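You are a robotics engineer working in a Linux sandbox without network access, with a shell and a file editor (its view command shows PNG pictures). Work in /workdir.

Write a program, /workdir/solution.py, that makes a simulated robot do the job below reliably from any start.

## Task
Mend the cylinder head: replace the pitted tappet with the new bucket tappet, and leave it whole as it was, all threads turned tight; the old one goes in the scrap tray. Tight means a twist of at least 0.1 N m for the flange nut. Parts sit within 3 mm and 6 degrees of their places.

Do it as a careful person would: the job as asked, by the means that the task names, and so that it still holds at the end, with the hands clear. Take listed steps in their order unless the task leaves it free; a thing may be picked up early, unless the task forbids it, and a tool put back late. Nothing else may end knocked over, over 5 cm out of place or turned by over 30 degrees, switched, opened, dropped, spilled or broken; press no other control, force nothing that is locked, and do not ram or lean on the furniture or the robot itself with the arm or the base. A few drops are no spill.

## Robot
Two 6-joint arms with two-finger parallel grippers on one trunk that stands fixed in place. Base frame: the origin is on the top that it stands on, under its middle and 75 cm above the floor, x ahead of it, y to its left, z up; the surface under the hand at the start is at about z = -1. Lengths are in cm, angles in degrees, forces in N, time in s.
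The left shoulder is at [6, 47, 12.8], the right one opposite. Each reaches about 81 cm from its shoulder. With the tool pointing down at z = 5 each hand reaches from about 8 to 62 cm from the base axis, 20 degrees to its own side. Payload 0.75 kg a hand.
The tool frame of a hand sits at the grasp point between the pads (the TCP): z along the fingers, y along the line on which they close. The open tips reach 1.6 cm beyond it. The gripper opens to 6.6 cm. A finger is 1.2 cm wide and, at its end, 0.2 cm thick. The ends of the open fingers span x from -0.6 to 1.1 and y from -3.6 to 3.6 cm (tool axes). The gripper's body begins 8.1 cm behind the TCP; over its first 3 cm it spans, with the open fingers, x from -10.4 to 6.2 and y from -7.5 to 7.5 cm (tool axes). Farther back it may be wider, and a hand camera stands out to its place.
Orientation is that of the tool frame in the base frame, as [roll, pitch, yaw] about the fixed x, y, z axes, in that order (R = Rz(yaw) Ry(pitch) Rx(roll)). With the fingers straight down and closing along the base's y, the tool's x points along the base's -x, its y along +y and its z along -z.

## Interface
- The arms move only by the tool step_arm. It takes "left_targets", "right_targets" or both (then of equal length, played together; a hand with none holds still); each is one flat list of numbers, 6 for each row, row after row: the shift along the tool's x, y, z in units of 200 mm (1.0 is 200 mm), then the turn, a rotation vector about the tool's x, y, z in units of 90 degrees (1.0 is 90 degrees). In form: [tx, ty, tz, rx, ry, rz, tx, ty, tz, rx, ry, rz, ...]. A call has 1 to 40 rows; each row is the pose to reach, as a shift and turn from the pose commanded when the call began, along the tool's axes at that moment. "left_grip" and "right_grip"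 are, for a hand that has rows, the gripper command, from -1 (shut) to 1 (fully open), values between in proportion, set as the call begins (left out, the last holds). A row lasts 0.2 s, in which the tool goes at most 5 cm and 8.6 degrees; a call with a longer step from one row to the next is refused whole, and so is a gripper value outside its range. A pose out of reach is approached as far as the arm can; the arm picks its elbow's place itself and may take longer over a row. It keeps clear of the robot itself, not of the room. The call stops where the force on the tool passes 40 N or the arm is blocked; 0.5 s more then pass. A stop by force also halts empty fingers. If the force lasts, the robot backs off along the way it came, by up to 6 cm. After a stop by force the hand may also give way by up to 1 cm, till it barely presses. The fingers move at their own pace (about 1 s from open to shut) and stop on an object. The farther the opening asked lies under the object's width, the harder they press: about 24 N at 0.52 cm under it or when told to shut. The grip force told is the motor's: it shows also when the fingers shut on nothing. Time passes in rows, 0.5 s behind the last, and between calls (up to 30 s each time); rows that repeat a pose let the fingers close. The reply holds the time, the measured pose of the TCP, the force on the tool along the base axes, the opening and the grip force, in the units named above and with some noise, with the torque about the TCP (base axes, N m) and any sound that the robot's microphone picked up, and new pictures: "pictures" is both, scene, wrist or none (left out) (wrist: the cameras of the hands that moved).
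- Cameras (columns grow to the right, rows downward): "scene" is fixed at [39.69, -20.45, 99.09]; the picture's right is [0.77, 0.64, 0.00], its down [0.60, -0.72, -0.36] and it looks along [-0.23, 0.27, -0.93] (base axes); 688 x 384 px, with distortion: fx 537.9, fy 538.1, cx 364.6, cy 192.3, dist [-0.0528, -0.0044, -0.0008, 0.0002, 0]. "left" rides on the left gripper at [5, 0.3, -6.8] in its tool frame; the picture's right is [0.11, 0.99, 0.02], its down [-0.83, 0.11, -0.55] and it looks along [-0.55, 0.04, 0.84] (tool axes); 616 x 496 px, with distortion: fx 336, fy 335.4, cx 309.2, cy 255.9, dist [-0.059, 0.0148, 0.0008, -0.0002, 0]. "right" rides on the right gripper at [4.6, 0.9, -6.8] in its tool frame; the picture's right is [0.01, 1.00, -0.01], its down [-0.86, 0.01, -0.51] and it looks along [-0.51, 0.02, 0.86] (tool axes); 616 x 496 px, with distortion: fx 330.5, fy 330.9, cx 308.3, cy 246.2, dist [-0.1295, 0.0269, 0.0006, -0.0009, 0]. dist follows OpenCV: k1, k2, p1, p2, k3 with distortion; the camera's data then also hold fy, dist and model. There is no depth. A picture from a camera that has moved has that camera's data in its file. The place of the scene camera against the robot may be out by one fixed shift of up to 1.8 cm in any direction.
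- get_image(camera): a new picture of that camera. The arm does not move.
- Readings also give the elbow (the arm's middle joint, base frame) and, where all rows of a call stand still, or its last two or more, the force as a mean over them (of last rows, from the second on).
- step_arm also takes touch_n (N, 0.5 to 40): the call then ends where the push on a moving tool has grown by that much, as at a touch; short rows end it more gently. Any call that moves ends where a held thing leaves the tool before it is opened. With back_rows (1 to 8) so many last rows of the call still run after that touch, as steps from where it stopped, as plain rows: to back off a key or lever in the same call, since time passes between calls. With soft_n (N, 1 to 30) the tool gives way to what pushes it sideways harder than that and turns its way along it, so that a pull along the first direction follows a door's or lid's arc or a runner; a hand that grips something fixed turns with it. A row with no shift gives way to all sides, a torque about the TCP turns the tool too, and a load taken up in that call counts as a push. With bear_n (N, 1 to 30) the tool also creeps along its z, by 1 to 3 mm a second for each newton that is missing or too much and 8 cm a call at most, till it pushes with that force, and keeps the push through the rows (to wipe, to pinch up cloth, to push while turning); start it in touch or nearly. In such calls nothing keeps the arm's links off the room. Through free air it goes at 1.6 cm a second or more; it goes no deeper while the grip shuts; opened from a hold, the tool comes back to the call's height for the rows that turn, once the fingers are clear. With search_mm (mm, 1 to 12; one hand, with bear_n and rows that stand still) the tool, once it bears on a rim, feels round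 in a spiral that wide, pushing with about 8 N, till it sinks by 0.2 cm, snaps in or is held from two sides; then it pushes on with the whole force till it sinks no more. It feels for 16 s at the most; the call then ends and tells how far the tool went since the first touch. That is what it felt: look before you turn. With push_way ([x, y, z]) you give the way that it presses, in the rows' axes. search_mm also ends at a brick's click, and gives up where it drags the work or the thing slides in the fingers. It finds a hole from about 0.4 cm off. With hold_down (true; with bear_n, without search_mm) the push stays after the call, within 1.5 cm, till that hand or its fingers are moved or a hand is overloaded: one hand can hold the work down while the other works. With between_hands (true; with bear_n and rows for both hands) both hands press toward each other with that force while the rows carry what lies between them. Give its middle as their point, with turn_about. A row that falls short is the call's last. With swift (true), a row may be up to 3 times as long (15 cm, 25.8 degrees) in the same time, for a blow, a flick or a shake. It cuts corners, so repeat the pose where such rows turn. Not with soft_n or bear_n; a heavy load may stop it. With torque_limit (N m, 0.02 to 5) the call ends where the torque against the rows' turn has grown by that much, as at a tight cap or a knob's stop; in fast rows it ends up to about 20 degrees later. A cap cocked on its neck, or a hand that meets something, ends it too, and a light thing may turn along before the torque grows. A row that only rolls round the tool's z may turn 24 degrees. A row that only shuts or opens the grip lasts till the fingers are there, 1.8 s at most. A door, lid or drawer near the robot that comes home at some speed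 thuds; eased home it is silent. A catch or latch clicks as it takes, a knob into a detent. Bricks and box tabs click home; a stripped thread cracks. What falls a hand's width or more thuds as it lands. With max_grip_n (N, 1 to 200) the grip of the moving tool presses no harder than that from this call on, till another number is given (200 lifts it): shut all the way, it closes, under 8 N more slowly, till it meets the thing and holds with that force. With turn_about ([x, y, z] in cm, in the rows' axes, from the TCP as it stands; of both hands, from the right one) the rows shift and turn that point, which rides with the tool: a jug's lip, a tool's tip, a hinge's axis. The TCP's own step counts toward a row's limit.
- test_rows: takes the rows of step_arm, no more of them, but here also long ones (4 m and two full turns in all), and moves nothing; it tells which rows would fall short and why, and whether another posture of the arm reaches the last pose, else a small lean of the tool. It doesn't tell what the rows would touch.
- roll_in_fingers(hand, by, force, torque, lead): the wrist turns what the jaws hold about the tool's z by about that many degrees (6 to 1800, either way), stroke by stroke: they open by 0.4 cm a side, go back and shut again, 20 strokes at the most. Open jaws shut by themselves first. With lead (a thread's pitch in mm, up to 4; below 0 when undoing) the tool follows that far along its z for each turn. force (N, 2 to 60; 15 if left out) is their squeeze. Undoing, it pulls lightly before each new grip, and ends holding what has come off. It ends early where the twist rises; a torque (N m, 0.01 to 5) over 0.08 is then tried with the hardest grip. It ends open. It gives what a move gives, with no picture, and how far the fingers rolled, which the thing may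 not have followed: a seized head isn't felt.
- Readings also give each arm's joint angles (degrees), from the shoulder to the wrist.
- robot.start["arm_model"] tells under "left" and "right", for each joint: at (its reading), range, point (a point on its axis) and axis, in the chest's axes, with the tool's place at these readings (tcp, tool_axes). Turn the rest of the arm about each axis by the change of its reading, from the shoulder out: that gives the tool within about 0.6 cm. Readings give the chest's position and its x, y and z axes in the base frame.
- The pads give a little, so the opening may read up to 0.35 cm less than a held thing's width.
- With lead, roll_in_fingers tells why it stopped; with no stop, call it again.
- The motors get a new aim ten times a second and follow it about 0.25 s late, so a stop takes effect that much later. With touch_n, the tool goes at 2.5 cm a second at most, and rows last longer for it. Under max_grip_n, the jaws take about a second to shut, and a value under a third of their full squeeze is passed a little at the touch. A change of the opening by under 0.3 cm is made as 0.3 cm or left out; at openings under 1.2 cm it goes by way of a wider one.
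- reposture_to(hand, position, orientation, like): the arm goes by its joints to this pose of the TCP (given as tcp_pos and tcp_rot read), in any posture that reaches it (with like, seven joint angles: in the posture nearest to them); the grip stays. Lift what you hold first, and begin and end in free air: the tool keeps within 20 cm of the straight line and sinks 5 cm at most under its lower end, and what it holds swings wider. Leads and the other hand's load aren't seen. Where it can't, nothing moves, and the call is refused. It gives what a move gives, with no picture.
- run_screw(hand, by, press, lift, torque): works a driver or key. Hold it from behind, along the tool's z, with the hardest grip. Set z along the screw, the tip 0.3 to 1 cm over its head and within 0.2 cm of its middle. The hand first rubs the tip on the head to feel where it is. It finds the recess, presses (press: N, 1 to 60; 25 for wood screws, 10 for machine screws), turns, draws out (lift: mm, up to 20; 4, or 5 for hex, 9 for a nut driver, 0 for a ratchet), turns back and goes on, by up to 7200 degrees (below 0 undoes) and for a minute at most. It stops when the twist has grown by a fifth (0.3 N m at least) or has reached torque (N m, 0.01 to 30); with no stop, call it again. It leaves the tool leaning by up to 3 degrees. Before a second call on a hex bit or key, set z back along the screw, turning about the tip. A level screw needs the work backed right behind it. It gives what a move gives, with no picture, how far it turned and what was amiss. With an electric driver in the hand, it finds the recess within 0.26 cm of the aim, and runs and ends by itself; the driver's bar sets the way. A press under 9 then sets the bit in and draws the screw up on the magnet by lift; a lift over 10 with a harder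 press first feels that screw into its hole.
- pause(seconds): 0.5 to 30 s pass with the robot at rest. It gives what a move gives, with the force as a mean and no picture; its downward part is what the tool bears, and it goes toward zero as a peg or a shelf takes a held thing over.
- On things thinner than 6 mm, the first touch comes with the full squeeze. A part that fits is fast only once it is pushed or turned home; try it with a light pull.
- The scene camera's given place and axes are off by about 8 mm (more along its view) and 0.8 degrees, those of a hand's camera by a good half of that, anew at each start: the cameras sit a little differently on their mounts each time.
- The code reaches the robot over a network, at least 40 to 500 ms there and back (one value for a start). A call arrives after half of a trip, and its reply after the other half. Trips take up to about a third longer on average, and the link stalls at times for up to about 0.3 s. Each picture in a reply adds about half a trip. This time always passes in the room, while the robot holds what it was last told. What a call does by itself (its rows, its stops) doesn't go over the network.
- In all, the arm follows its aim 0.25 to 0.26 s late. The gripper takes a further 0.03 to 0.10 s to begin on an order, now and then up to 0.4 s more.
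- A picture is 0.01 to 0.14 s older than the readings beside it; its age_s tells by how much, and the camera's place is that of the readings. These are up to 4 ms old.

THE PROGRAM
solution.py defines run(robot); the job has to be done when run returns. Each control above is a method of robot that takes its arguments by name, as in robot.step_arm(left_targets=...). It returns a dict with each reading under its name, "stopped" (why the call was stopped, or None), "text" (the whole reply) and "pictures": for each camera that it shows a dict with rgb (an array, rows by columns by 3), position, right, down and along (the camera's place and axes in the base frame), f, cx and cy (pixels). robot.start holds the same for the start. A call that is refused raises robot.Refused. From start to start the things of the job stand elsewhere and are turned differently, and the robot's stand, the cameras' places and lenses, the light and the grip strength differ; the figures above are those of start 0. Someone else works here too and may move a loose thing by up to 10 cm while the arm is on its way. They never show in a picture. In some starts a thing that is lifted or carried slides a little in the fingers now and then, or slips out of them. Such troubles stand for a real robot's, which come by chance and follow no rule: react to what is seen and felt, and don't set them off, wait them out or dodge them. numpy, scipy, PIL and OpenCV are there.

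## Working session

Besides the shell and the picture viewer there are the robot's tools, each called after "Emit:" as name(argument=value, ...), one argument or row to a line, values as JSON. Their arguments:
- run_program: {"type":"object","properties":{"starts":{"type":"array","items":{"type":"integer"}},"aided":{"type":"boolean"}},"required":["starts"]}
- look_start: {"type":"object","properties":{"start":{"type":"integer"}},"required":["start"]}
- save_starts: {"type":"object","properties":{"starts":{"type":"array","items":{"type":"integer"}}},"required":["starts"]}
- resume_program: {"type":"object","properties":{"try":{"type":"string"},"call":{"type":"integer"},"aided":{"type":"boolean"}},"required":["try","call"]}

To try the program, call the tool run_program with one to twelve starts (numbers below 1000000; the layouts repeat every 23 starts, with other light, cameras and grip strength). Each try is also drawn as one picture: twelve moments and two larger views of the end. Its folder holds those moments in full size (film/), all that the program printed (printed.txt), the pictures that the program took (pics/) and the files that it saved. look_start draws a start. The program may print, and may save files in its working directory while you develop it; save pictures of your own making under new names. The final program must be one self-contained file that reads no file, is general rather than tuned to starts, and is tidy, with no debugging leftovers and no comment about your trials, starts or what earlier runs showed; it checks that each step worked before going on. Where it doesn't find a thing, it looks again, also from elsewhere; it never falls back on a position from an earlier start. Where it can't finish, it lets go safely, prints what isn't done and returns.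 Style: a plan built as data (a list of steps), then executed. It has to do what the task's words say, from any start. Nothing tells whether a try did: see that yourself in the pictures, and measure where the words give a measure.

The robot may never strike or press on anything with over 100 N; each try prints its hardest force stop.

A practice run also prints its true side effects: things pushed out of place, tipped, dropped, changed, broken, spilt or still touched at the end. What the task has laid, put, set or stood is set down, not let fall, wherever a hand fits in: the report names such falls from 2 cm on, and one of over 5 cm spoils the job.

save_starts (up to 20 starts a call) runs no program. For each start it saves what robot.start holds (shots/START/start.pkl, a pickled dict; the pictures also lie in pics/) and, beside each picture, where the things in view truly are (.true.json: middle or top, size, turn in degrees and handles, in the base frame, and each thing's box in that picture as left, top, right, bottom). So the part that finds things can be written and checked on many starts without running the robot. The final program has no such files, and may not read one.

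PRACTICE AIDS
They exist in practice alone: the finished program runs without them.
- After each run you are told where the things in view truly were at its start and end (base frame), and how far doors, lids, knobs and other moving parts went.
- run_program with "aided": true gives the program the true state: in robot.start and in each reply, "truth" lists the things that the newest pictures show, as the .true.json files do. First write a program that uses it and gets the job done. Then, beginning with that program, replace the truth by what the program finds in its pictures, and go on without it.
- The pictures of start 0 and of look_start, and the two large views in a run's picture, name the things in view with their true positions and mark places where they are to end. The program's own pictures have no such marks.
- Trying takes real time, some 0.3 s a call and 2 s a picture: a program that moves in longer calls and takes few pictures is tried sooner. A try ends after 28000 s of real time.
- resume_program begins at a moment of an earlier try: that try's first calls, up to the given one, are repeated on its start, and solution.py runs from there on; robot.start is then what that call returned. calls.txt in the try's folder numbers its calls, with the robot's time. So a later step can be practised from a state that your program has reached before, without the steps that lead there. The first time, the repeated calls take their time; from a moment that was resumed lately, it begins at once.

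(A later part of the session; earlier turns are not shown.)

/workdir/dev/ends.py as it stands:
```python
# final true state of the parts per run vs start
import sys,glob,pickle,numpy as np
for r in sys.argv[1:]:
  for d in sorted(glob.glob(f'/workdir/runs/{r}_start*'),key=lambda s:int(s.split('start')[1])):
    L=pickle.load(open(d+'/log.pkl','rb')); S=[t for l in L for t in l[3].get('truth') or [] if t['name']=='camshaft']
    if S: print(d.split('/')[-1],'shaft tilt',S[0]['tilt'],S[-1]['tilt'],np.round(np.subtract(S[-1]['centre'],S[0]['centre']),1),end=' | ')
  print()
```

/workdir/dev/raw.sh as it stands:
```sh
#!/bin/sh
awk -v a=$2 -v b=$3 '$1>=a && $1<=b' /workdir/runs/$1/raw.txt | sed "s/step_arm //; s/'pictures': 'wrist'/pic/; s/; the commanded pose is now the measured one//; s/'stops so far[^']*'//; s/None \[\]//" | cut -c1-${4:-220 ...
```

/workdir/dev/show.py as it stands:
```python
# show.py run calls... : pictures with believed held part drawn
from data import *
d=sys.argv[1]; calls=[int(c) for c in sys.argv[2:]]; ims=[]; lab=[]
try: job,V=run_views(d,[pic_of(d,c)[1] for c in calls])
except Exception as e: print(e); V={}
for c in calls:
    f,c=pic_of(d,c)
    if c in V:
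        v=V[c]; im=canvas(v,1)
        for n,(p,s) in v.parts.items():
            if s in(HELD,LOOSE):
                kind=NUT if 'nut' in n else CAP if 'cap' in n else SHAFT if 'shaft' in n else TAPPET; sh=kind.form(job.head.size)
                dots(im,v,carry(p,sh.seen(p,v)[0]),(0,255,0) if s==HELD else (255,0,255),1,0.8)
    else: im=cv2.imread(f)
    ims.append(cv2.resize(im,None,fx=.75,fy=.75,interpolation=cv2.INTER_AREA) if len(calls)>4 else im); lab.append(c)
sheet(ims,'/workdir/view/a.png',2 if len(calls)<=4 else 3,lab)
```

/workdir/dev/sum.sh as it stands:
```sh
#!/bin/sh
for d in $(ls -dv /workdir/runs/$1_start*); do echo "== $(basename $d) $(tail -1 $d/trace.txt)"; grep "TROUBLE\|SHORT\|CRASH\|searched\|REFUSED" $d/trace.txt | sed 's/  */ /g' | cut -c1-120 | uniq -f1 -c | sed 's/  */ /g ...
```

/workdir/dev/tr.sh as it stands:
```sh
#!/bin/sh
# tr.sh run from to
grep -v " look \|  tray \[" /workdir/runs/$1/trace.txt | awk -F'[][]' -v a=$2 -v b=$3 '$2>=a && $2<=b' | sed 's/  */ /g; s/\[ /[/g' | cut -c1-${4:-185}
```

Emit:
run_program(
  starts=[35,36,37,38,39,40,41,42,43,44,45,32],
  aided=true,
)

```text
start 35: the program ran to its end; ended at 1612 s after 710 calls; force stops 0; side effects: none; picture: runs/026_start35/film.png
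truly, at the start (base frame, cm): bucket tappet middle [15.6, -11.0, 9.0], turned 102.0 degrees; bucket tappet middle [14.8, -7.3, 9.0], turned 102.0 degrees; bucket tappet middle [13.8, -2.5, 9.0], turned 102.0 degrees; bucket tappet middle [13.0, 1.2, 9.0], turned 102.0 degrees; bucket tappet middle [24.2, 0.3, 1.0], turned 62.0 degrees; camshaft middle [13.7, -2.2, 12.0], turned 102.0 degrees; cam bearing cap middle [14.3, -4.9, 12.8], turned 102.0 degrees; cam bearing cap middle [12.5, 3.7, 12.8], turned 102.0 degrees; flange nut middle [16.4, -4.4, 14.4], turned -3.0 degrees; flange nut middle [12.2, -5.3, 14.3], turned -133.0 degrees; flange nut middle [14.6, 4.1, 14.4], turned -14.0 degrees; flange nut middle [10.3, 3.2, 14.3], turned 102.0 degrees; pitted tappet middle [11.9, 6.1, 9.0], turned 102.0 degrees; scrap tray top [6.2, 27.1, 0.1], turned -98.0 degrees; camshaft rest middle [33.2, -30.7, 1.7], turned 68.0 degrees; red scrap tray middle [6.2, 27.1, 1.0], turned 82.0 degrees
truly, at the end (base frame, cm): bucket tappet middle [15.6, -11.0, 9.0], turned 102.0 degrees; bucket tappet middle [14.8, -7.3, 9.0], turned 102.0 degrees; bucket tappet middle [13.8, -2.5, 9.0], turned 102.0 degrees; bucket tappet middle [13.0, 1.2, 9.0], turned 102.0 degrees; bucket tappet middle [11.9, 6.1, 9.0], turned 157.0 degrees; camshaft middle [13.7, -2.2, 12.0], turned 102.0 degrees; cam bearing cap middle [14.3, -4.8, 12.7], turned 102.0 degrees; cam bearing cap middle [12.4, 3.7, 12.7], turned 102.0 degrees; flange nut middle [16.4, -4.4, 14.3], turned -142.0 degrees; flange nut middle [12.2, -5.3, 14.3], turned 100.0 degrees; flange nut middle [14.6, 4.1, 14.3], turned -139.0 degrees; flange nut middle [10.3, 3.2, 14.3], turned 102.0 degrees; pitted tappet middle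 [6.1, 26.9, 1.4], turned -139.0 degrees; scrap tray top [6.3, 27.0, 0.1], turned -98.0 degrees; camshaft rest middle [33.2, -30.7, 1.7], turned 68.0 degrees; red scrap tray middle [6.3, 27.0, 1.0], turned 82.0 degrees
The head is mended.

start 36: the program ran to its end; ended at 1657 s after 762 calls; force stops 0; side effects: none; picture: runs/026_start36/film.png
truly, at the start (base frame, cm): 
truly, at the end (base frame, cm): 
The head is mended.

start 37: the program ran to its end; ended at 1651 s after 636 calls; force stops 0; side effects: none; picture: runs/026_start37/film.png
truly, at the start (base frame, cm): bucket tappet middle [14.5, 4.6, 9.1], turned -90.0 degrees; bucket tappet middle [14.5, 0.9, 9.1], turned -90.0 degrees; bucket tappet middle [4.4, -26.4, 1.2], turned -151.0 degrees; bucket tappet middle [14.5, -7.8, 9.1], turned -90.0 degrees; bucket tappet middle [14.4, -12.8, 9.1], turned -90.0 degrees; bucket tappet middle [14.4, -16.5, 9.1], turned -90.0 degrees; camshaft middle [14.5, -4.4, 12.1], turned -90.0 degrees; cam bearing cap middle [14.5, -1.6, 12.9], turned -90.0 degrees; cam bearing cap middle [14.4, -10.3, 12.9], turned -90.0 degrees; flange nut middle [12.3, -1.6, 14.4], turned -90.0 degrees; flange nut middle [16.7, -1.6, 14.5], turned 116.0 degrees; flange nut middle [12.3, -10.3, 14.5], turned 109.0 degrees; flange nut middle [16.6, -10.3, 14.4], turned -90.0 degrees; pitted tappet middle [14.5, -4.1, 9.1], turned -90.0 degrees; scrap tray top [15.1, -28.6, 0.3], turned -13.0 degrees; red scrap tray middle [15.1, -28.6, 1.2], turned 167.0 degrees
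truly, at the end (base frame, cm): bucket tappet middle [14.5, 4.6, 9.1], turned -90.0 degrees; bucket tappet middle [14.5, 0.9, 9.1], turned -90.0 degrees; bucket tappet middle [14.5, -4.1, 9.1], turned 100.0 degrees; bucket tappet middle [14.5, -7.8, 9.1], turned -90.0 degrees; bucket tappet middle [14.4, -12.8, 9.1], turned -90.0 degrees; camshaft middle [14.5, -4.3, 12.1], turned -90.0 degrees; cam bearing cap middle [14.4, -1.6, 12.9], turned -90.0 degrees; cam bearing cap middle [14.5, -10.3, 12.9], turned -90.0 degrees; flange nut middle [12.3, -1.6, 14.4], turned -46.0 degrees; flange nut middle [16.7, -1.6, 14.4], turned 108.0 degrees; flange nut middle [12.3, -10.3, 14.4], turned 137.0 degrees; flange nut middle [16.6, -10.3, 14.4], turned -45.0 degrees; pitted tappet middle [15.2, -28.4, 1.6], turned -21.0 degrees; scrap tray top [15.1, -28.5, 0.3], turned -13.0 degrees; red scrap tray middle [15.1, -28.5, 1.2], turned 167.0 degrees; camshaft rest middle [1.7, 28.8, 2.0], turned -37.0 degrees
The head is mended.

start 38: the program ran to its end; ended at 1486 s after 639 calls; force stops 0; side effects: none; picture: runs/026_start38/film.png
truly, at the start (base frame, cm): bucket tappet middle [15.7, -17.7, 8.2], turned 86.0 degrees; bucket tappet middle [16.0, -14.0, 8.2], turned 86.0 degrees; bucket tappet middle [16.3, -9.1, 8.2], turned 86.0 degrees; bucket tappet middle [28.6, 1.5, 0.4], turned 63.0 degrees; bucket tappet middle [16.9, -0.5, 8.2], turned 86.0 degrees; bucket tappet middle [17.2, 3.2, 8.2], turned 86.0 degrees; camshaft middle [16.3, -8.8, 11.2], turned 86.0 degrees; cam bearing cap middle [16.1, -11.5, 11.9], turned 86.0 degrees; cam bearing cap middle [16.8, -3.0, 11.9], turned 86.0 degrees; flange nut middle [18.3, -11.7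, 13.4], turned 86.0 degrees; flange nut middle [14.0, -11.4, 13.4], turned 86.0 degrees; flange nut middle [18.9, -3.1, 13.6], turned -100.0 degrees; flange nut middle [14.6, -2.8, 13.6], turned -100.0 degrees; pitted tappet middle [16.6, -5.4, 8.2], turned 86.0 degrees; scrap tray top [15.1, 19.3, -0.5], turned 105.0 degrees; camshaft rest middle [22.7, -38.8, 1.1], turned 44.0 degrees
truly, at the end (base frame, cm): bucket tappet middle [15.7, -17.7, 8.2], turned 86.0 degrees; bucket tappet middle [16.0, -14.0, 8.2], turned 86.0 degrees; bucket tappet middle [16.3, -9.1, 8.2], turned 86.0 degrees; bucket tappet middle [16.6, -5.4, 8.2], turned -1.0 degrees; bucket tappet middle [16.9, -0.5, 8.2], turned 86.0 degrees; bucket tappet middle [17.2, 3.2, 8.2], turned 86.0 degrees; camshaft middle [16.4, -8.7, 11.2], turned 86.0 degrees; cam bearing cap middle [16.2, -11.5, 11.9], turned 86.0 degrees; cam bearing cap middle [16.8, -2.9, 11.9], turned 86.0 degrees; flange nut middle [18.3, -11.7, 13.4], turned -125.0 degrees; flange nut middle [14.0, -11.4, 13.4], turned -127.0 degrees; flange nut middle [18.9, -3.1, 13.4], turned 55.0 degrees; flange nut middle [14.6, -2.8, 13.4], turned 58.0 degrees; pitted tappet middle [15.4, 18.8, 0.8], turned -116.0 degrees; scrap tray top [15.2, 19.2, -0.5], turned 105.0 degrees; camshaft rest middle [22.7, -38.8, 1.1], turned 44.0 degrees
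The head is mended.

start 39: the program ran to its end; ended at 1997 s after 792 calls; force stops 0; side effects: none; picture: runs/026_start39/film.png
truly, at the start (base frame, cm): bucket tappet middle [17.5, 2.4, 8.2], turned -93.0 degrees; bucket tappet middle [17.3, -1.4, 8.2], turned -93.0 degrees; bucket tappet middle [17.0, -6.3, 8.2], turned -93.0 degrees; bucket tappet middle [16.9, -10.1, 8.2], turned -93.0 degrees; bucket tappet middle [4.7, -29.6, 0.3], turned -73.0 degrees; bucket tappet middle [16.4, -18.8, 8.2], turned -93.0 degrees; camshaft middle [17.0, -6.6, 11.2], turned -93.0 degrees; cam bearing cap middle [17.2, -3.9, 12.0], turned -93.0 degrees; cam bearing cap middle [16.7, -12.6, 12.0], turned -93.0 degrees; flange nut middle [15.0, -3.7, 13.5], turned -93.0 degrees; flange nut middle [19.3, -4.0, 13.7], turned -177.0 degrees; flange nut middle [14.6, -12.5, 13.5], turned -93.0 degrees; flange nut middle [18.9, -12.7, 13.5], turned -93.0 degrees; pitted tappet middle [16.6, -15.0, 8.2], turned -93.0 degrees; scrap tray top [20.6, -33.1, -0.6], turned -50.0 degrees; cylinder head leaflet middle [38.7, -21.7, 11.7], turned -88.0 degrees
truly, at the end (base frame, cm): bucket tappet middle [17.5, 2.4, 8.2], turned -93.0 degrees; bucket tappet middle [17.3, -1.4, 8.2], turned -93.0 degrees; bucket tappet middle [17.0, -6.3, 8.2], turned -93.0 degrees; bucket tappet middle [16.9, -10.1, 8.2], turned -93.0 degrees; bucket tappet middle [16.6, -15.0, 8.2], turned 55.0 degrees; bucket tappet middle [16.4, -18.8, 8.2], turned -93.0 degrees; camshaft middle [17.1, -6.6, 11.2], turned -93.0 degrees; cam bearing cap middle [17.2, -3.8, 12.0], turned -93.0 degrees; cam bearing cap middle [16.8, -12.5, 12.0], turned -93.0 degrees; flange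 nut middle [15.0, -3.7, 13.5], turned -49.0 degrees; flange nut middle [19.3, -4.0, 13.5], turned -54.0 degrees; flange nut middle [14.6, -12.5, 13.5], turned -51.0 degrees; flange nut middle [18.9, -12.7, 13.5], turned -52.0 degrees; pitted tappet middle [20.8, -32.9, 0.7], turned -56.0 degrees; scrap tray top [20.6, -33.1, -0.6], turned -49.0 degrees; red scrap tray middle [20.6, -33.1, 0.2], turned 131.0 degrees
The head is mended.

start 40: the program ran to its end; ended at 1996 s after 841 calls; force stops 1, the hardest at 40 N; side effects: none; picture: runs/026_start40/film.png
truly, at the start (base frame, cm): bucket tappet middle [12.9, -16.7, 8.4], turned 87.0 degrees; bucket tappet middle [13.1, -13.1, 8.4], turned 87.0 degrees; bucket tappet middle [16.0, 29.7, 0.9], turned -119.0 degrees; bucket tappet middle [13.6, -4.8, 8.4], turned 87.0 degrees; bucket tappet middle [13.9, -0.1, 8.4], turned 87.0 degrees; camshaft middle [13.4, -8.1, 11.3], turned 87.0 degrees; cam bearing cap middle [13.2, -10.7, 12.0], turned 87.0 degrees; cam bearing cap middle [13.7, -2.4, 12.0], turned 87.0 degrees; flange nut middle [15.3, -10.9, 13.6], turned 67.0 degrees; flange nut middle [11.2, -10.6, 13.7], turned 109.0 degrees; flange nut middle [15.8, -2.6, 13.5], turned 87.0 degrees; flange nut middle [11.6, -2.3, 13.5], turned 87.0 degrees; scrap tray top [11.4, 16.6, 0.0], turned 133.0 degrees; camshaft rest middle [21.0, -37.4, 1.6], turned 36.0 degrees
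truly, at the end (base frame, cm): bucket tappet middle [12.9, -16.7, 8.4], turned 87.0 degrees; bucket tappet middle [13.1, -13.1, 8.4], turned 87.0 degrees; bucket tappet middle [13.4, -8.4, 8.4], turned -35.0 degrees; bucket tappet middle [13.6, -4.8, 8.4], turned 87.0 degrees; bucket tappet middle [13.9, -0.1, 8.4], turned 87.0 degrees; camshaft middle [13.4, -8.0, 11.3], turned 87.0 degrees; cam bearing cap middle [13.3, -10.7, 12.0], turned 87.0 degrees; cam bearing cap middle [13.7, -2.4, 12.0], turned 87.0 degrees; flange nut middle [15.3, -10.9, 13.5], turned 79.0 degrees; flange nut middle [11.2, -10.6, 13.5], turned 138.0 degrees; flange nut middle [15.8, -2.6, 13.5], turned 140.0 degrees; flange nut middle [11.6, -2.3, 13.5], turned 136.0 degrees; pitted tappet middle [11.4, 16.3, 1.2], turned 110.0 degrees; scrap tray top [11.5, 16.4, 0.0], turned 133.0 degrees; camshaft rest middle [21.0, -37.4, 1.6], turned 36.0 degrees; red scrap tray middle [11.5, 16.4, 0.8], turned -47.0 degrees
The head is mended.

start 41: the program ran to its end; ended at 1871 s after 714 calls; force stops 0; side effects: none; picture: runs/026_start41/film.png
truly, at the start (base frame, cm): bucket tappet middle [14.1, -13.5, 8.7], turned 88.0 degrees; bucket tappet middle [14.2, -9.7, 8.7], turned 88.0 degrees; bucket tappet middle [14.6, -1.0, 8.7], turned 88.0 degrees; bucket tappet middle [31.3, 18.1, 0.7], turned 122.0 degrees; camshaft middle [14.4, -4.5, 11.7], turned 88.0 degrees; cam bearing cap middle [14.3, -7.2, 12.4], turned 88.0 degrees; cam bearing cap middle [14.7, 1.5, 12.4], turned 88.0 degrees; flange nut middle [16.5, -7.3, 14.0], turned 88.0 degrees; flange nut middle [12.2, -7.2, 14.1], turned 14.0 degrees; flange nut middle [16.9, 1.4, 14.0], turned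 88.0 degrees; flange nut middle [12.5, 1.6, 14.0], turned 88.0 degrees; pitted tappet middle [14.9, 7.7, 8.7], turned 88.0 degrees; scrap tray top [17.9, 27.5, -0.2], turned -82.0 degrees; red scrap tray middle [17.9, 27.5, 0.7], turned 98.0 degrees; camshaft rest middle [29.3, -35.4, 1.4], turned 80.0 degrees
truly, at the end (base frame, cm): bucket tappet middle [14.1, -13.5, 8.7], turned 88.0 degrees; bucket tappet middle [14.2, -9.7, 8.7], turned 88.0 degrees; bucket tappet middle [14.6, -1.0, 8.7], turned 88.0 degrees; bucket tappet middle [14.9, 7.7, 8.7], turned 138.0 degrees; camshaft middle [14.5, -4.4, 11.7], turned 88.0 degrees; cam bearing cap middle [14.4, -7.2, 12.4], turned 88.0 degrees; cam bearing cap middle [14.7, 1.5, 12.4], turned 87.0 degrees; flange nut middle [16.5, -7.3, 14.0], turned -97.0 degrees; flange nut middle [12.2, -7.2, 14.0], turned -161.0 degrees; flange nut middle [16.9, 1.4, 14.0], turned 144.0 degrees; flange nut middle [12.5, 1.6, 14.0], turned 23.0 degrees; pitted tappet middle [17.8, 27.4, 1.1], turned -64.0 degrees; scrap tray top [17.9, 27.5, -0.2], turned -81.0 degrees; camshaft rest middle [29.3, -35.4, 1.4], turned 80.0 degrees; red scrap tray middle [17.9, 27.5, 0.7], turned 99.0 degrees
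The head is mended.

start 42: the program ran to its end; ended at 1708 s after 791 calls; force stops 0; side effects: none; picture: runs/026_start42/film.png
truly, at the start (base frame, cm): bucket tappet middle [14.5, 4.9, 8.0], turned -80.0 degrees; bucket tappet middle [15.1, 1.4, 8.0], turned -80.0 degrees; bucket tappet middle [16.5, -6.6, 8.0], turned -80.0 degrees; bucket tappet middle [3.4, -13.2, 0.6], turned -173.0 degrees; camshaft middle [15.9, -3.4, 10.8], turned -80.0 degrees; cam bearing cap middle [15.5, -0.9, 11.5], turned -80.0 degrees; cam bearing cap middle [16.9, -8.9, 11.5], turned -80.0 degrees; flange nut middle [13.5, -1.2, 13.0], turned -80.0 degrees; flange nut middle [17.5, -0.5, 13.2], turned -132.0 degrees; flange nut middle [14.8, -9.3, 13.1], turned -72.0 degrees; flange nut middle [18.9, -8.6, 13.0], turned -80.0 degrees; pitted tappet middle [17.3, -11.2, 8.0], turned -80.0 degrees; scrap tray top [11.0, -27.0, -0.2], turned -56.0 degrees; cylinder head leaflet middle [46.9, -12.9, 12.4], turned -93.0 degrees; red scrap tray middle [11.0, -27.0, 0.6], turned 124.0 degrees
truly, at the end (base frame, cm): bucket tappet middle [14.5, 4.9, 8.0], turned -80.0 degrees; bucket tappet middle [15.1, 1.4, 8.0], turned -80.0 degrees; bucket tappet middle [16.5, -6.6, 8.0], turned -80.0 degrees; bucket tappet middle [17.2, -11.2, 8.0], turned 33.0 degrees; bucket tappet middle [17.8, -14.7, 8.0], turned -80.0 degrees; camshaft middle [15.9, -3.3, 10.8], turned -80.0 degrees; cam bearing cap middle [15.5, -0.9, 11.5], turned -80.0 degrees; cam bearing cap middle [16.9, -8.9, 11.5], turned -80.0 degrees; flange nut middle [13.5, -1.2, 13.0], turned -77.0 degrees; flange nut middle [17.5, -0.5, 13.0], turned -20.0 degrees; flange nut middle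 [14.8, -9.3, 13.0], turned -78.0 degrees; flange nut middle [18.9, -8.6, 13.0], turned -78.0 degrees; pitted tappet middle [11.0, -27.0, 1.0], turned 101.0 degrees; scrap tray top [11.0, -27.0, -0.2], turned -56.0 degrees; red scrap tray middle [11.0, -27.0, 0.6], turned 124.0 degrees; cylinder head leaflet middle [47.0, -12.9, 12.4], turned -93.0 degrees
The head is mended.

start 43: the program ran to its end; ended at 1586 s after 627 calls; force stops 0; side effects: none; picture: runs/026_start43/film.png
truly, at the start (base frame, cm): bucket tappet middle [8.7, -32.9, 0.4], turned 56.0 degrees; bucket tappet middle [15.4, 1.0, 8.3], turned -82.0 degrees; bucket tappet middle [16.2, -3.9, 8.3], turned -82.0 degrees; bucket tappet middle [16.7, -7.6, 8.3], turned -82.0 degrees; bucket tappet middle [17.4, -12.5, 8.3], turned -82.0 degrees; bucket tappet middle [17.9, -16.2, 8.3], turned -82.0 degrees; camshaft middle [16.2, -4.2, 11.3], turned -82.0 degrees; cam bearing cap middle [15.8, -1.4, 12.1], turned -82.0 degrees; cam bearing cap middle [17.0, -10.1, 12.1], turned -82.0 degrees; flange nut middle [13.6, -1.7, 13.6], turned -82.0 degrees; flange nut middle [18.0, -1.1, 13.6], turned -82.0 degrees; flange nut middle [14.9, -10.4, 13.8], turned 61.0 degrees; flange nut middle [19.2, -9.7, 13.6], turned -82.0 degrees; pitted tappet middle [14.9, 4.8, 8.3], turned -82.0 degrees; scrap tray top [21.2, -26.8, -0.5], turned -90.0 degrees; red scrap tray middle [21.2, -26.8, 0.3], turned 90.0 degrees
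truly, at the end (base frame, cm): bucket tappet middle [14.9, 4.7, 8.3], turned -68.0 degrees; bucket tappet middle [15.4, 1.0, 8.3], turned -82.0 degrees; bucket tappet middle [16.2, -3.9, 8.3], turned -82.0 degrees; bucket tappet middle [16.7, -7.6, 8.3], turned -82.0 degrees; bucket tappet middle [17.4, -12.5, 8.3], turned -82.0 degrees; bucket tappet middle [17.9, -16.2, 8.3], turned -82.0 degrees; camshaft middle [16.2, -4.1, 11.3], turned -82.0 degrees; cam bearing cap middle [15.8, -1.4, 12.1], turned -82.0 degrees; cam bearing cap middle [17.1, -10.0, 12.1], turned -82.0 degrees; flange nut middle [13.6, -1.7, 13.6], turned 31.0 degrees; flange nut middle [18.0, -1.1, 13.6], turned 28.0 degrees; flange nut middle [14.9, -10.4, 13.6], turned 149.0 degrees; flange nut middle [19.2, -9.7, 13.6], turned 28.0 degrees; pitted tappet middle [21.7, -26.8, 0.8], turned -45.0 degrees; scrap tray top [21.3, -26.6, -0.5], turned -90.0 degrees; red scrap tray middle [21.3, -26.6, 0.3], turned 90.0 degrees
The head is mended.

start 44: the program ran to its end; ended at 1934 s after 748 calls; force stops 0; side effects: none; picture: runs/026_start44/film.png
truly, at the start (base frame, cm): bucket tappet middle [12.6, 9.7, 8.0], turned -86.0 degrees; bucket tappet middle [12.8, 6.2, 8.0], turned -86.0 degrees; bucket tappet middle [13.2, 1.5, 8.0], turned -86.0 degrees; bucket tappet middle [13.4, -2.1, 8.0], turned -86.0 degrees; bucket tappet middle [5.4, -24.3, 0.5], turned 38.0 degrees; bucket tappet middle [14.0, -10.3, 8.0], turned -86.0 degrees; camshaft middle [13.2, 1.2, 10.8], turned -86.0 degrees; cam bearing cap middle [13.0, 3.8, 11.5], turned -86.0 degrees; cam bearing cap middle [13.6, -4.4, 11.5], turned -86.0 degrees; flange nut middle [10.9, 3.7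, 13.0], turned 128.0 degrees; flange nut middle [15.0, 4.0, 12.9], turned -86.0 degrees; flange nut middle [11.5, -4.5, 13.0], turned 37.0 degrees; flange nut middle [15.6, -4.2, 13.0], turned 27.0 degrees; pitted tappet middle [13.8, -6.7, 8.0], turned -86.0 degrees; scrap tray top [17.2, -23.9, -0.4], turned 85.0 degrees; cylinder head leaflet middle [39.3, 13.6, 12.9], turned -98.0 degrees
truly, at the end (base frame, cm): bucket tappet middle [12.6, 9.7, 8.0], turned -86.0 degrees; bucket tappet middle [12.8, 6.2, 8.0], turned -86.0 degrees; bucket tappet middle [13.2, 1.5, 8.0], turned -86.0 degrees; bucket tappet middle [13.4, -2.1, 8.0], turned -86.0 degrees; bucket tappet middle [13.8, -6.7, 8.0], turned -75.0 degrees; bucket tappet middle [14.0, -10.3, 8.0], turned -86.0 degrees; camshaft middle [13.2, 1.2, 10.8], turned -86.0 degrees; cam bearing cap middle [13.0, 3.9, 11.5], turned -86.0 degrees; cam bearing cap middle [13.6, -4.3, 11.5], turned -86.0 degrees; flange nut middle [10.9, 3.7, 12.9], turned -47.0 degrees; flange nut middle [15.0, 4.0, 12.9], turned -49.0 degrees; flange nut middle [11.5, -4.5, 12.9], turned 129.0 degrees; flange nut middle [15.6, -4.2, 12.9], turned -48.0 degrees; pitted tappet middle [17.1, -23.1, 0.8], turned -64.0 degrees; scrap tray top [17.2, -23.8, -0.4], turned 85.0 degrees; red scrap tray middle [17.2, -23.8, 0.4], turned -95.0 degrees
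The head is mended.

start 45: the program ran to its end; ended at 1693 s after 672 calls; force stops 0; side effects: none; picture: runs/026_start45/film.png
truly, at the start (base frame, cm): bucket tappet middle [14.5, 2.4, 7.9], turned -97.0 degrees; bucket tappet middle [14.1, -1.1, 7.9], turned -97.0 degrees; bucket tappet middle [0.1, -23.9, 0.4], turned -27.0 degrees; bucket tappet middle [13.2, -9.3, 7.9], turned -97.0 degrees; bucket tappet middle [12.6, -13.9, 7.9], turned -97.0 degrees; camshaft middle [13.5, -6.0, 10.7], turned -97.0 degrees; cam bearing cap middle [13.8, -3.4, 11.5], turned -97.0 degrees; cam bearing cap middle [12.9, -11.6, 11.5], turned -97.0 degrees; flange nut middle [11.8, -3.2, 12.9], turned -97.0 degrees; flange nut middle [15.9, -3.7, 12.9], turned -97.0 degrees; flange nut middle [10.8, -11.4, 12.9], turned -97.0 degrees; flange nut middle [14.9, -11.9, 13.1], turned 146.0 degrees; scrap tray top [17.1, -31.8, -0.4], turned 61.0 degrees; red scrap tray middle [17.1, -31.8, 0.4], turned -119.0 degrees; cylinder head leaflet middle [38.0, -1.2, 13.1], turned -87.0 degrees; shampoo bottle middle [35.6, 79.5, 4.6], turned -97.0 degrees
truly, at the end (base frame, cm): bucket tappet middle [14.5, 2.4, 7.9], turned -97.0 degrees; bucket tappet middle [14.1, -1.1, 7.9], turned -97.0 degrees; bucket tappet middle [13.2, -9.3, 7.9], turned -97.0 degrees; bucket tappet middle [12.6, -13.9, 7.9], turned -97.0 degrees; camshaft middle [13.5, -6.0, 10.7], turned -97.0 degrees; cam bearing cap middle [13.9, -3.4, 11.5], turned -97.0 degrees; cam bearing cap middle [12.9, -11.6, 11.5], turned -97.0 degrees; flange nut middle [11.8, -3.2, 12.9], turned -30.0 degrees; flange nut middle [15.9, -3.7, 12.9], turned -32.0 degrees; flange nut middle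 [10.8, -11.4, 12.9], turned -35.0 degrees; flange nut middle [14.9, -11.9, 12.9], turned -151.0 degrees; pitted tappet middle [17.1, -31.7, 0.8], turned 5.0 degrees; scrap tray top [17.1, -31.8, -0.4], turned 61.0 degrees; red scrap tray middle [17.1, -31.8, 0.4], turned -119.0 degrees; camshaft rest middle [2.6, 26.4, 1.1], turned -95.0 degrees; cylinder head leaflet middle [38.0, -1.2, 13.1], turned -87.0 degrees
The head is mended.

start 32: the program ran to its end; ended at 2038 s after 865 calls; force stops 2, the hardest at 57 N; side effects: none; picture: runs/026_start32/film.png
truly, at the start (base frame, cm): bucket tappet middle [14.1, 5.8, 8.5], turned -84.0 degrees; bucket tappet middle [14.4, 2.2, 8.5], turned -84.0 degrees; bucket tappet middle [6.4, -29.6, 0.9], turned 144.0 degrees; bucket tappet middle [15.3, -6.2, 8.5], turned -84.0 degrees; bucket tappet middle [16.2, -14.6, 8.5], turned -84.0 degrees; camshaft middle [15.0, -2.9, 11.4], turned -84.0 degrees; cam bearing cap middle [14.7, -0.2, 12.2], turned -84.0 degrees; cam bearing cap middle [15.6, -8.6, 12.2], turned -84.0 degrees; flange nut middle [12.6, -0.4, 13.9], turned -144.0 degrees; flange nut middle [16.8, 0.0, 13.9], turned -126.0 degrees; flange nut middle [13.5, -8.8, 13.9], turned -80.0 degrees; flange nut middle [17.7, -8.4, 13.8], turned 100.0 degrees; scrap tray top [21.2, -29.4, 0.0], turned -148.0 degrees; red scrap tray middle [21.2, -29.4, 0.8], turned 32.0 degrees; cylinder head leaflet middle [42.9, 3.4, 13.9], turned -76.0 degrees
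truly, at the end (base frame, cm): bucket tappet middle [14.1, 5.8, 8.5], turned -84.0 degrees; bucket tappet middle [14.4, 2.2, 8.5], turned -84.0 degrees; bucket tappet middle [15.3, -6.2, 8.6], turned -84.0 degrees; bucket tappet middle [16.2, -14.6, 8.5], turned -84.0 degrees; camshaft middle [15.0, -2.8, 11.4], turned -84.0 degrees; cam bearing cap middle [14.7, -0.2, 12.2], turned -84.0 degrees; cam bearing cap middle [15.6, -8.5, 12.2], turned -84.0 degrees; flange nut middle [12.6, -0.4, 13.6], turned 76.0 degrees; flange nut middle [16.8, 0.0, 13.6], turned -45.0 degrees; flange nut middle [13.5, -8.8, 13.6], turned 16.0 degrees; flange nut middle [17.7, -8.4, 13.6], turned -81.0 degrees; pitted tappet middle [18.9, -5.3, 10.1], turned 173.0 degrees; scrap tray top [21.2, -29.4, 0.0], turned -148.0 degrees; red scrap tray middle [21.2, -29.4, 0.8], turned 32.0 degrees; cylinder head leaflet middle [42.9, 3.4, 13.9], turned -76.0 degrees
Not done: put the pitted tappet in the scrap tray (the fingers did not close on the pitted tappet).
```

```bash
cd /workdir; sh dev/sum.sh 026 10; cd dev; python3 ends.py 026 | sed 's/02._start//g; s/shaft tilt //g'
```

```text
== 026_start32 [865] END cpu 87.88
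 1 [312] TROUBLE the pitted tappet slipped out of the fingers
 1 [315] SHORT [-0.02 0.01 -1.98] None
 1 [316] SHORT [ 0.07 -0.01 -1.99] stopped in row 2 (right hand): the force on the tool passed its limit at 57 N (the readi
 1 [317] TROUBLE the right hand does not get where it should
 6 [330] TROUBLE the fingers did not close on the pitted tappet
 1 [402] searched [-0.09 -0. 0.44] stopped in row 2 (right hand): it sank and bears again, or is held from two sides; the c
 force stops at 316 745
== 026_start35 [710] END cpu 100.27
 1 [370] TROUBLE the second bearing cap slipped out of the fingers
== 026_start36 [762] END cpu 87.22
 1 [30] SHORT [ 0.11 -0.06 1.52] None
 1 [277] TROUBLE the second bearing cap slipped out of the fingers
 1 [341] searched [-0.05 0.08 -0.1 ] stopped in row 2 (right hand): it sank and bears again, or is held from two sides; the
 1 [371] searched [-0.06 0.24 -0. ] None
== 026_start37 [636] END cpu 105.34
== 026_start38 [639] END cpu 117.68
 1 [298] searched [ 0. 0.06 -0.1 ] stopped in row 2 (right hand): it sank and bears again, or is held from two sides; the c
 1 [341] TROUBLE the second bearing cap is no longer where it was
== 026_start39 [792] END cpu 100.08
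== 026_start40 [841] END cpu 92.77
 1 [357] searched [-0.03 -0.06 0.69] stopped in row 2 (left hand): it sank and bears again, or is held from two sides; the 
 1 [364] searched [-0.12 -0.14 1.15] stopped in row 2 (left hand): it sank and bears again, or is held from two sides; the 
 1 [369] searched [-0.01 0.2 0.37] stopped in row 2 (left hand): it sank and bears again, or is held from two sides; the co
 1 [380] searched [0.07 0.21 0.42] stopped in row 2 (left hand): it sank and bears again, or is held from two sides; the co
 1 [386] searched [0.04 0.11 0.45] stopped in row 2 (left hand): it sank and bears again, or is held from two sides; the co
 1 [395] TROUBLE the new tappet does not sit in its place
 1 [406] searched [-0. -0.23 0.46] stopped in row 2 (left hand): it sank and bears again, or is held from two sides; the co
 1 [413] searched [0.01 0.07 0.28] stopped in row 2 (left hand): it sank and bears again, or is held from two sides; the co
 force stops at 488
== 026_start41 [714] END cpu 84.45
== 026_start42 [791] END cpu 97.73
 1 [346] TROUBLE the new tappet does not sit in its place
 1 [357] searched [ 0.06 -0.18 0.72] None
 1 [360] TROUBLE the new tappet has turned in the fingers
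== 026_start43 [627] END cpu 94.83
== 026_start44 [748] END cpu 106.12
 1 [322] TROUBLE the camshaft does not stand where it was put
== 026_start45 [672] END cpu 91.75
 1 [307] searched [ 0.01 0.18 -0.16] stopped in row 2 (right hand): it sank and bears again, or is held from two sides; the
32 0 1 [0.  0.1 0. ] | 35 0 3 [0. 0. 0.] | 36 0 5 [-0.1  0.1  0. ] | 37 0 1 [0.  0.1 0. ] | 38 0 1 [0.1 0.1 0. ] | 39 0 5 [0.1 0.  0. ] | 40 0 0 [0.  0.1 0. ] | 41 0 2 [0.1 0.1 0. ] | 42 0 0 [0.  0.1 0. ] | 43 0 2 [0.  0.1 0. ] | 44 0 0 [0. 0. 0.] | 45 0 1 [0. 0. 0.] | 
```

```bash
cd /workdir; cp -r src src_v4; sh dev/tr.sh 026_start32 310 340 175; sh dev/raw.sh 026_start32 311 317 200; cd dev; python3 show.py 026_start32 313 314 318 319 322 327
```

```text
[310] hold pitted tappet home [-0.02 -0.06 0.04] tilt 0.5 ERR [-0.02 0.02 0.05] ttilt 0 score 0.65 slid [-0.03 0. -0.04] [-0.14 -0.31 -0.17]
[311] hold pitted tappet home [0.1 -0.09 2.82] tilt 0.7 ERR [-0.03 0.03 -0.03] ttilt 1 score 0.69 slid [0. -0. 0.] [0.39 -0.28 -0.05]
[311] STEP put the pitted tappet in the scrap tray
[311] tray_pose right [20.5 -29.5 0.37] 0.21
[311] route right [19.56 -24.62 17.8 ] 100.0 cost 0.04 top 20.59 17
[312] TROUBLE the pitted tappet slipped out of the fingers
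[312] STEP put the pitted tappet in the scrap tray
[313] seated pitted tappet home [0.37 0.01 0.12] tilt 2.3 ERR [-2.86 3.31 1.55] ttilt 90 score 0.75
[313] fetch pitted tappet right cost 0.03 yaw -69.55 lean 0.0
[313] route right [14.42 -3.37 14.93] -69.55 cost 0.03 top 17.93 34
[314] sight pitted tappet home [-0.33 -0.11 0.1 ] tilt 2.3 ERR [4.1 -2.75 1.52] ttilt 90 score 0.63 moved [-0.19 0.69 -0.01]
[314] route right [14.3 -2.64 12.49] -55.19 cost 0.04 top 17.49 10
[315] SHORT [-0.02 0.01 -1.98] None
[316] SHORT [0.07 -0.01 -1.99] stopped in row 2 (right hand): the force on the tool passed its limit at 57 N (the readings are from after the stop); the commanded pose is now 
[317] TROUBLE the right hand does not get where it should
[317] STEP put the pitted tappet in the scrap tray
[317] fetch pitted tappet right cost 0.08 yaw 94.82 lean 10.0
[317] route right [14.12 -2.26 15. ] 94.82 cost 0.05 top 24.0 38
[318] sight pitted tappet home [0.54 -0.04 0.11] tilt 2.3 ERR [-1.96 3.67 1.97] ttilt 90 score 0.67 moved [0.16 -0.86 0.01]
[318] route right [14.28 -3.12 12.59] 94.63 cost 0.03 top 17.59 8
[319] sight pitted tappet home [0.78 -0.04 0.11] tilt 2.3 ERR [-1.72 3.65 1.95] ttilt 90 score 0.51 moved [0.03 -0.24 0. ]
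[327] opening 0.0
[330] TROUBLE the fingers did not close on the pitted tappet
[330] STEP put the pitted tappet in the scrap tray
[331] seated pitted tappet home [0.35 0.01 0.1 ] tilt 3.4 ERR [-2.82 3.31 1.61] ttilt 90 score 0.81
[331] fetch pitted tappet right cost 0.04 yaw 96.15 lean 5.0
[332] sight pitted tappet home [0.47 -0.05 0.11] tilt 3.4 ERR [-2.29 3.63 1.7 ] ttilt 90 score 0.75 moved [-0.05 -0.12 0.01]
[333] sight pitted tappet home [0.65 -0.1 0.03] tilt 3.4 ERR [-1.98 3.78 1.72] ttilt 90 score 0.56 moved [-0.03 -0.18 -0.08]
[336] opening 0.0
[339] TROUBLE the fingers did not close on the pitted tappet
[339] STEP put the pitted tappet in the scrap tray
[339] route right [14.18 -2.63 17.44] 100.0 cost 0.0 top 17.44 6
[340] seated pitted tappet home [0.39 -0.01 0.24] tilt 3.3 ERR [-2.91 3.43 1.42] ttilt 90 score 0.8
[340] fetch pitted tappet right cost 0.04 yaw 95.95 lean 5.0
311 right {pic} 772.2 [14.46, -1.71, 13.37] [-177.3, 11.6, -82.3] [-1.1, -1.2, -9.5] [0.25, -0.12, -0.04] 2.72 30.8 
312 right {pic} 775.7 [14.85, -1.81, 20.27] [-177.4, 11.3, -83.1] [1.7, 7.3, 4.9] [-0.29, -0.03, 0.0] 0.0 21.5 stopped in row 7 (right hand): the held thing left the tool ['stopped in row 7 (right han
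313 right {'right_grip': 1.0, pic} 778.5 [14.48, -1.76, 15.84] [-177.9, -0.2, -78.9] [-1.5, -17.5, -5.9] [0.3, 0.05, -0.03] 6.6 0.0 
314 right {'right_grip': 0.24, pic} 787.0 [14.74, -2.5, 13.32] [175.9, -0.6, 111.8] [0.2, 1.8, 4.4] [-0.21, 0.02, 0.02] 4.1 0.0 
315 right {'right_grip': 0.24, pic} 790.5 [14.6, -1.6, 14.21] [173.8, -3.0, 126.3] [-0.2, -1.9, 32.4] [0.08, -0.2, -0.14] 3.94 0.0 
316 right {'right_grip': 0.24, pic} 791.8 [14.51, -1.58, 14.22] [173.7, -3.0, 126.0] [-0.4, 1.8, 7.7] [0.31, -0.27, -0.04] 4.0 0.1 stopped in row 2 (right hand): the force on the tool passed its limit
317 right {} 793.6 [14.36, -2.47, 16.04] [173.6, -3.1, 125.9] [0.1, 2.2, -7.4] [0.28, -0.1, 0.0] 3.74 0.0 
```

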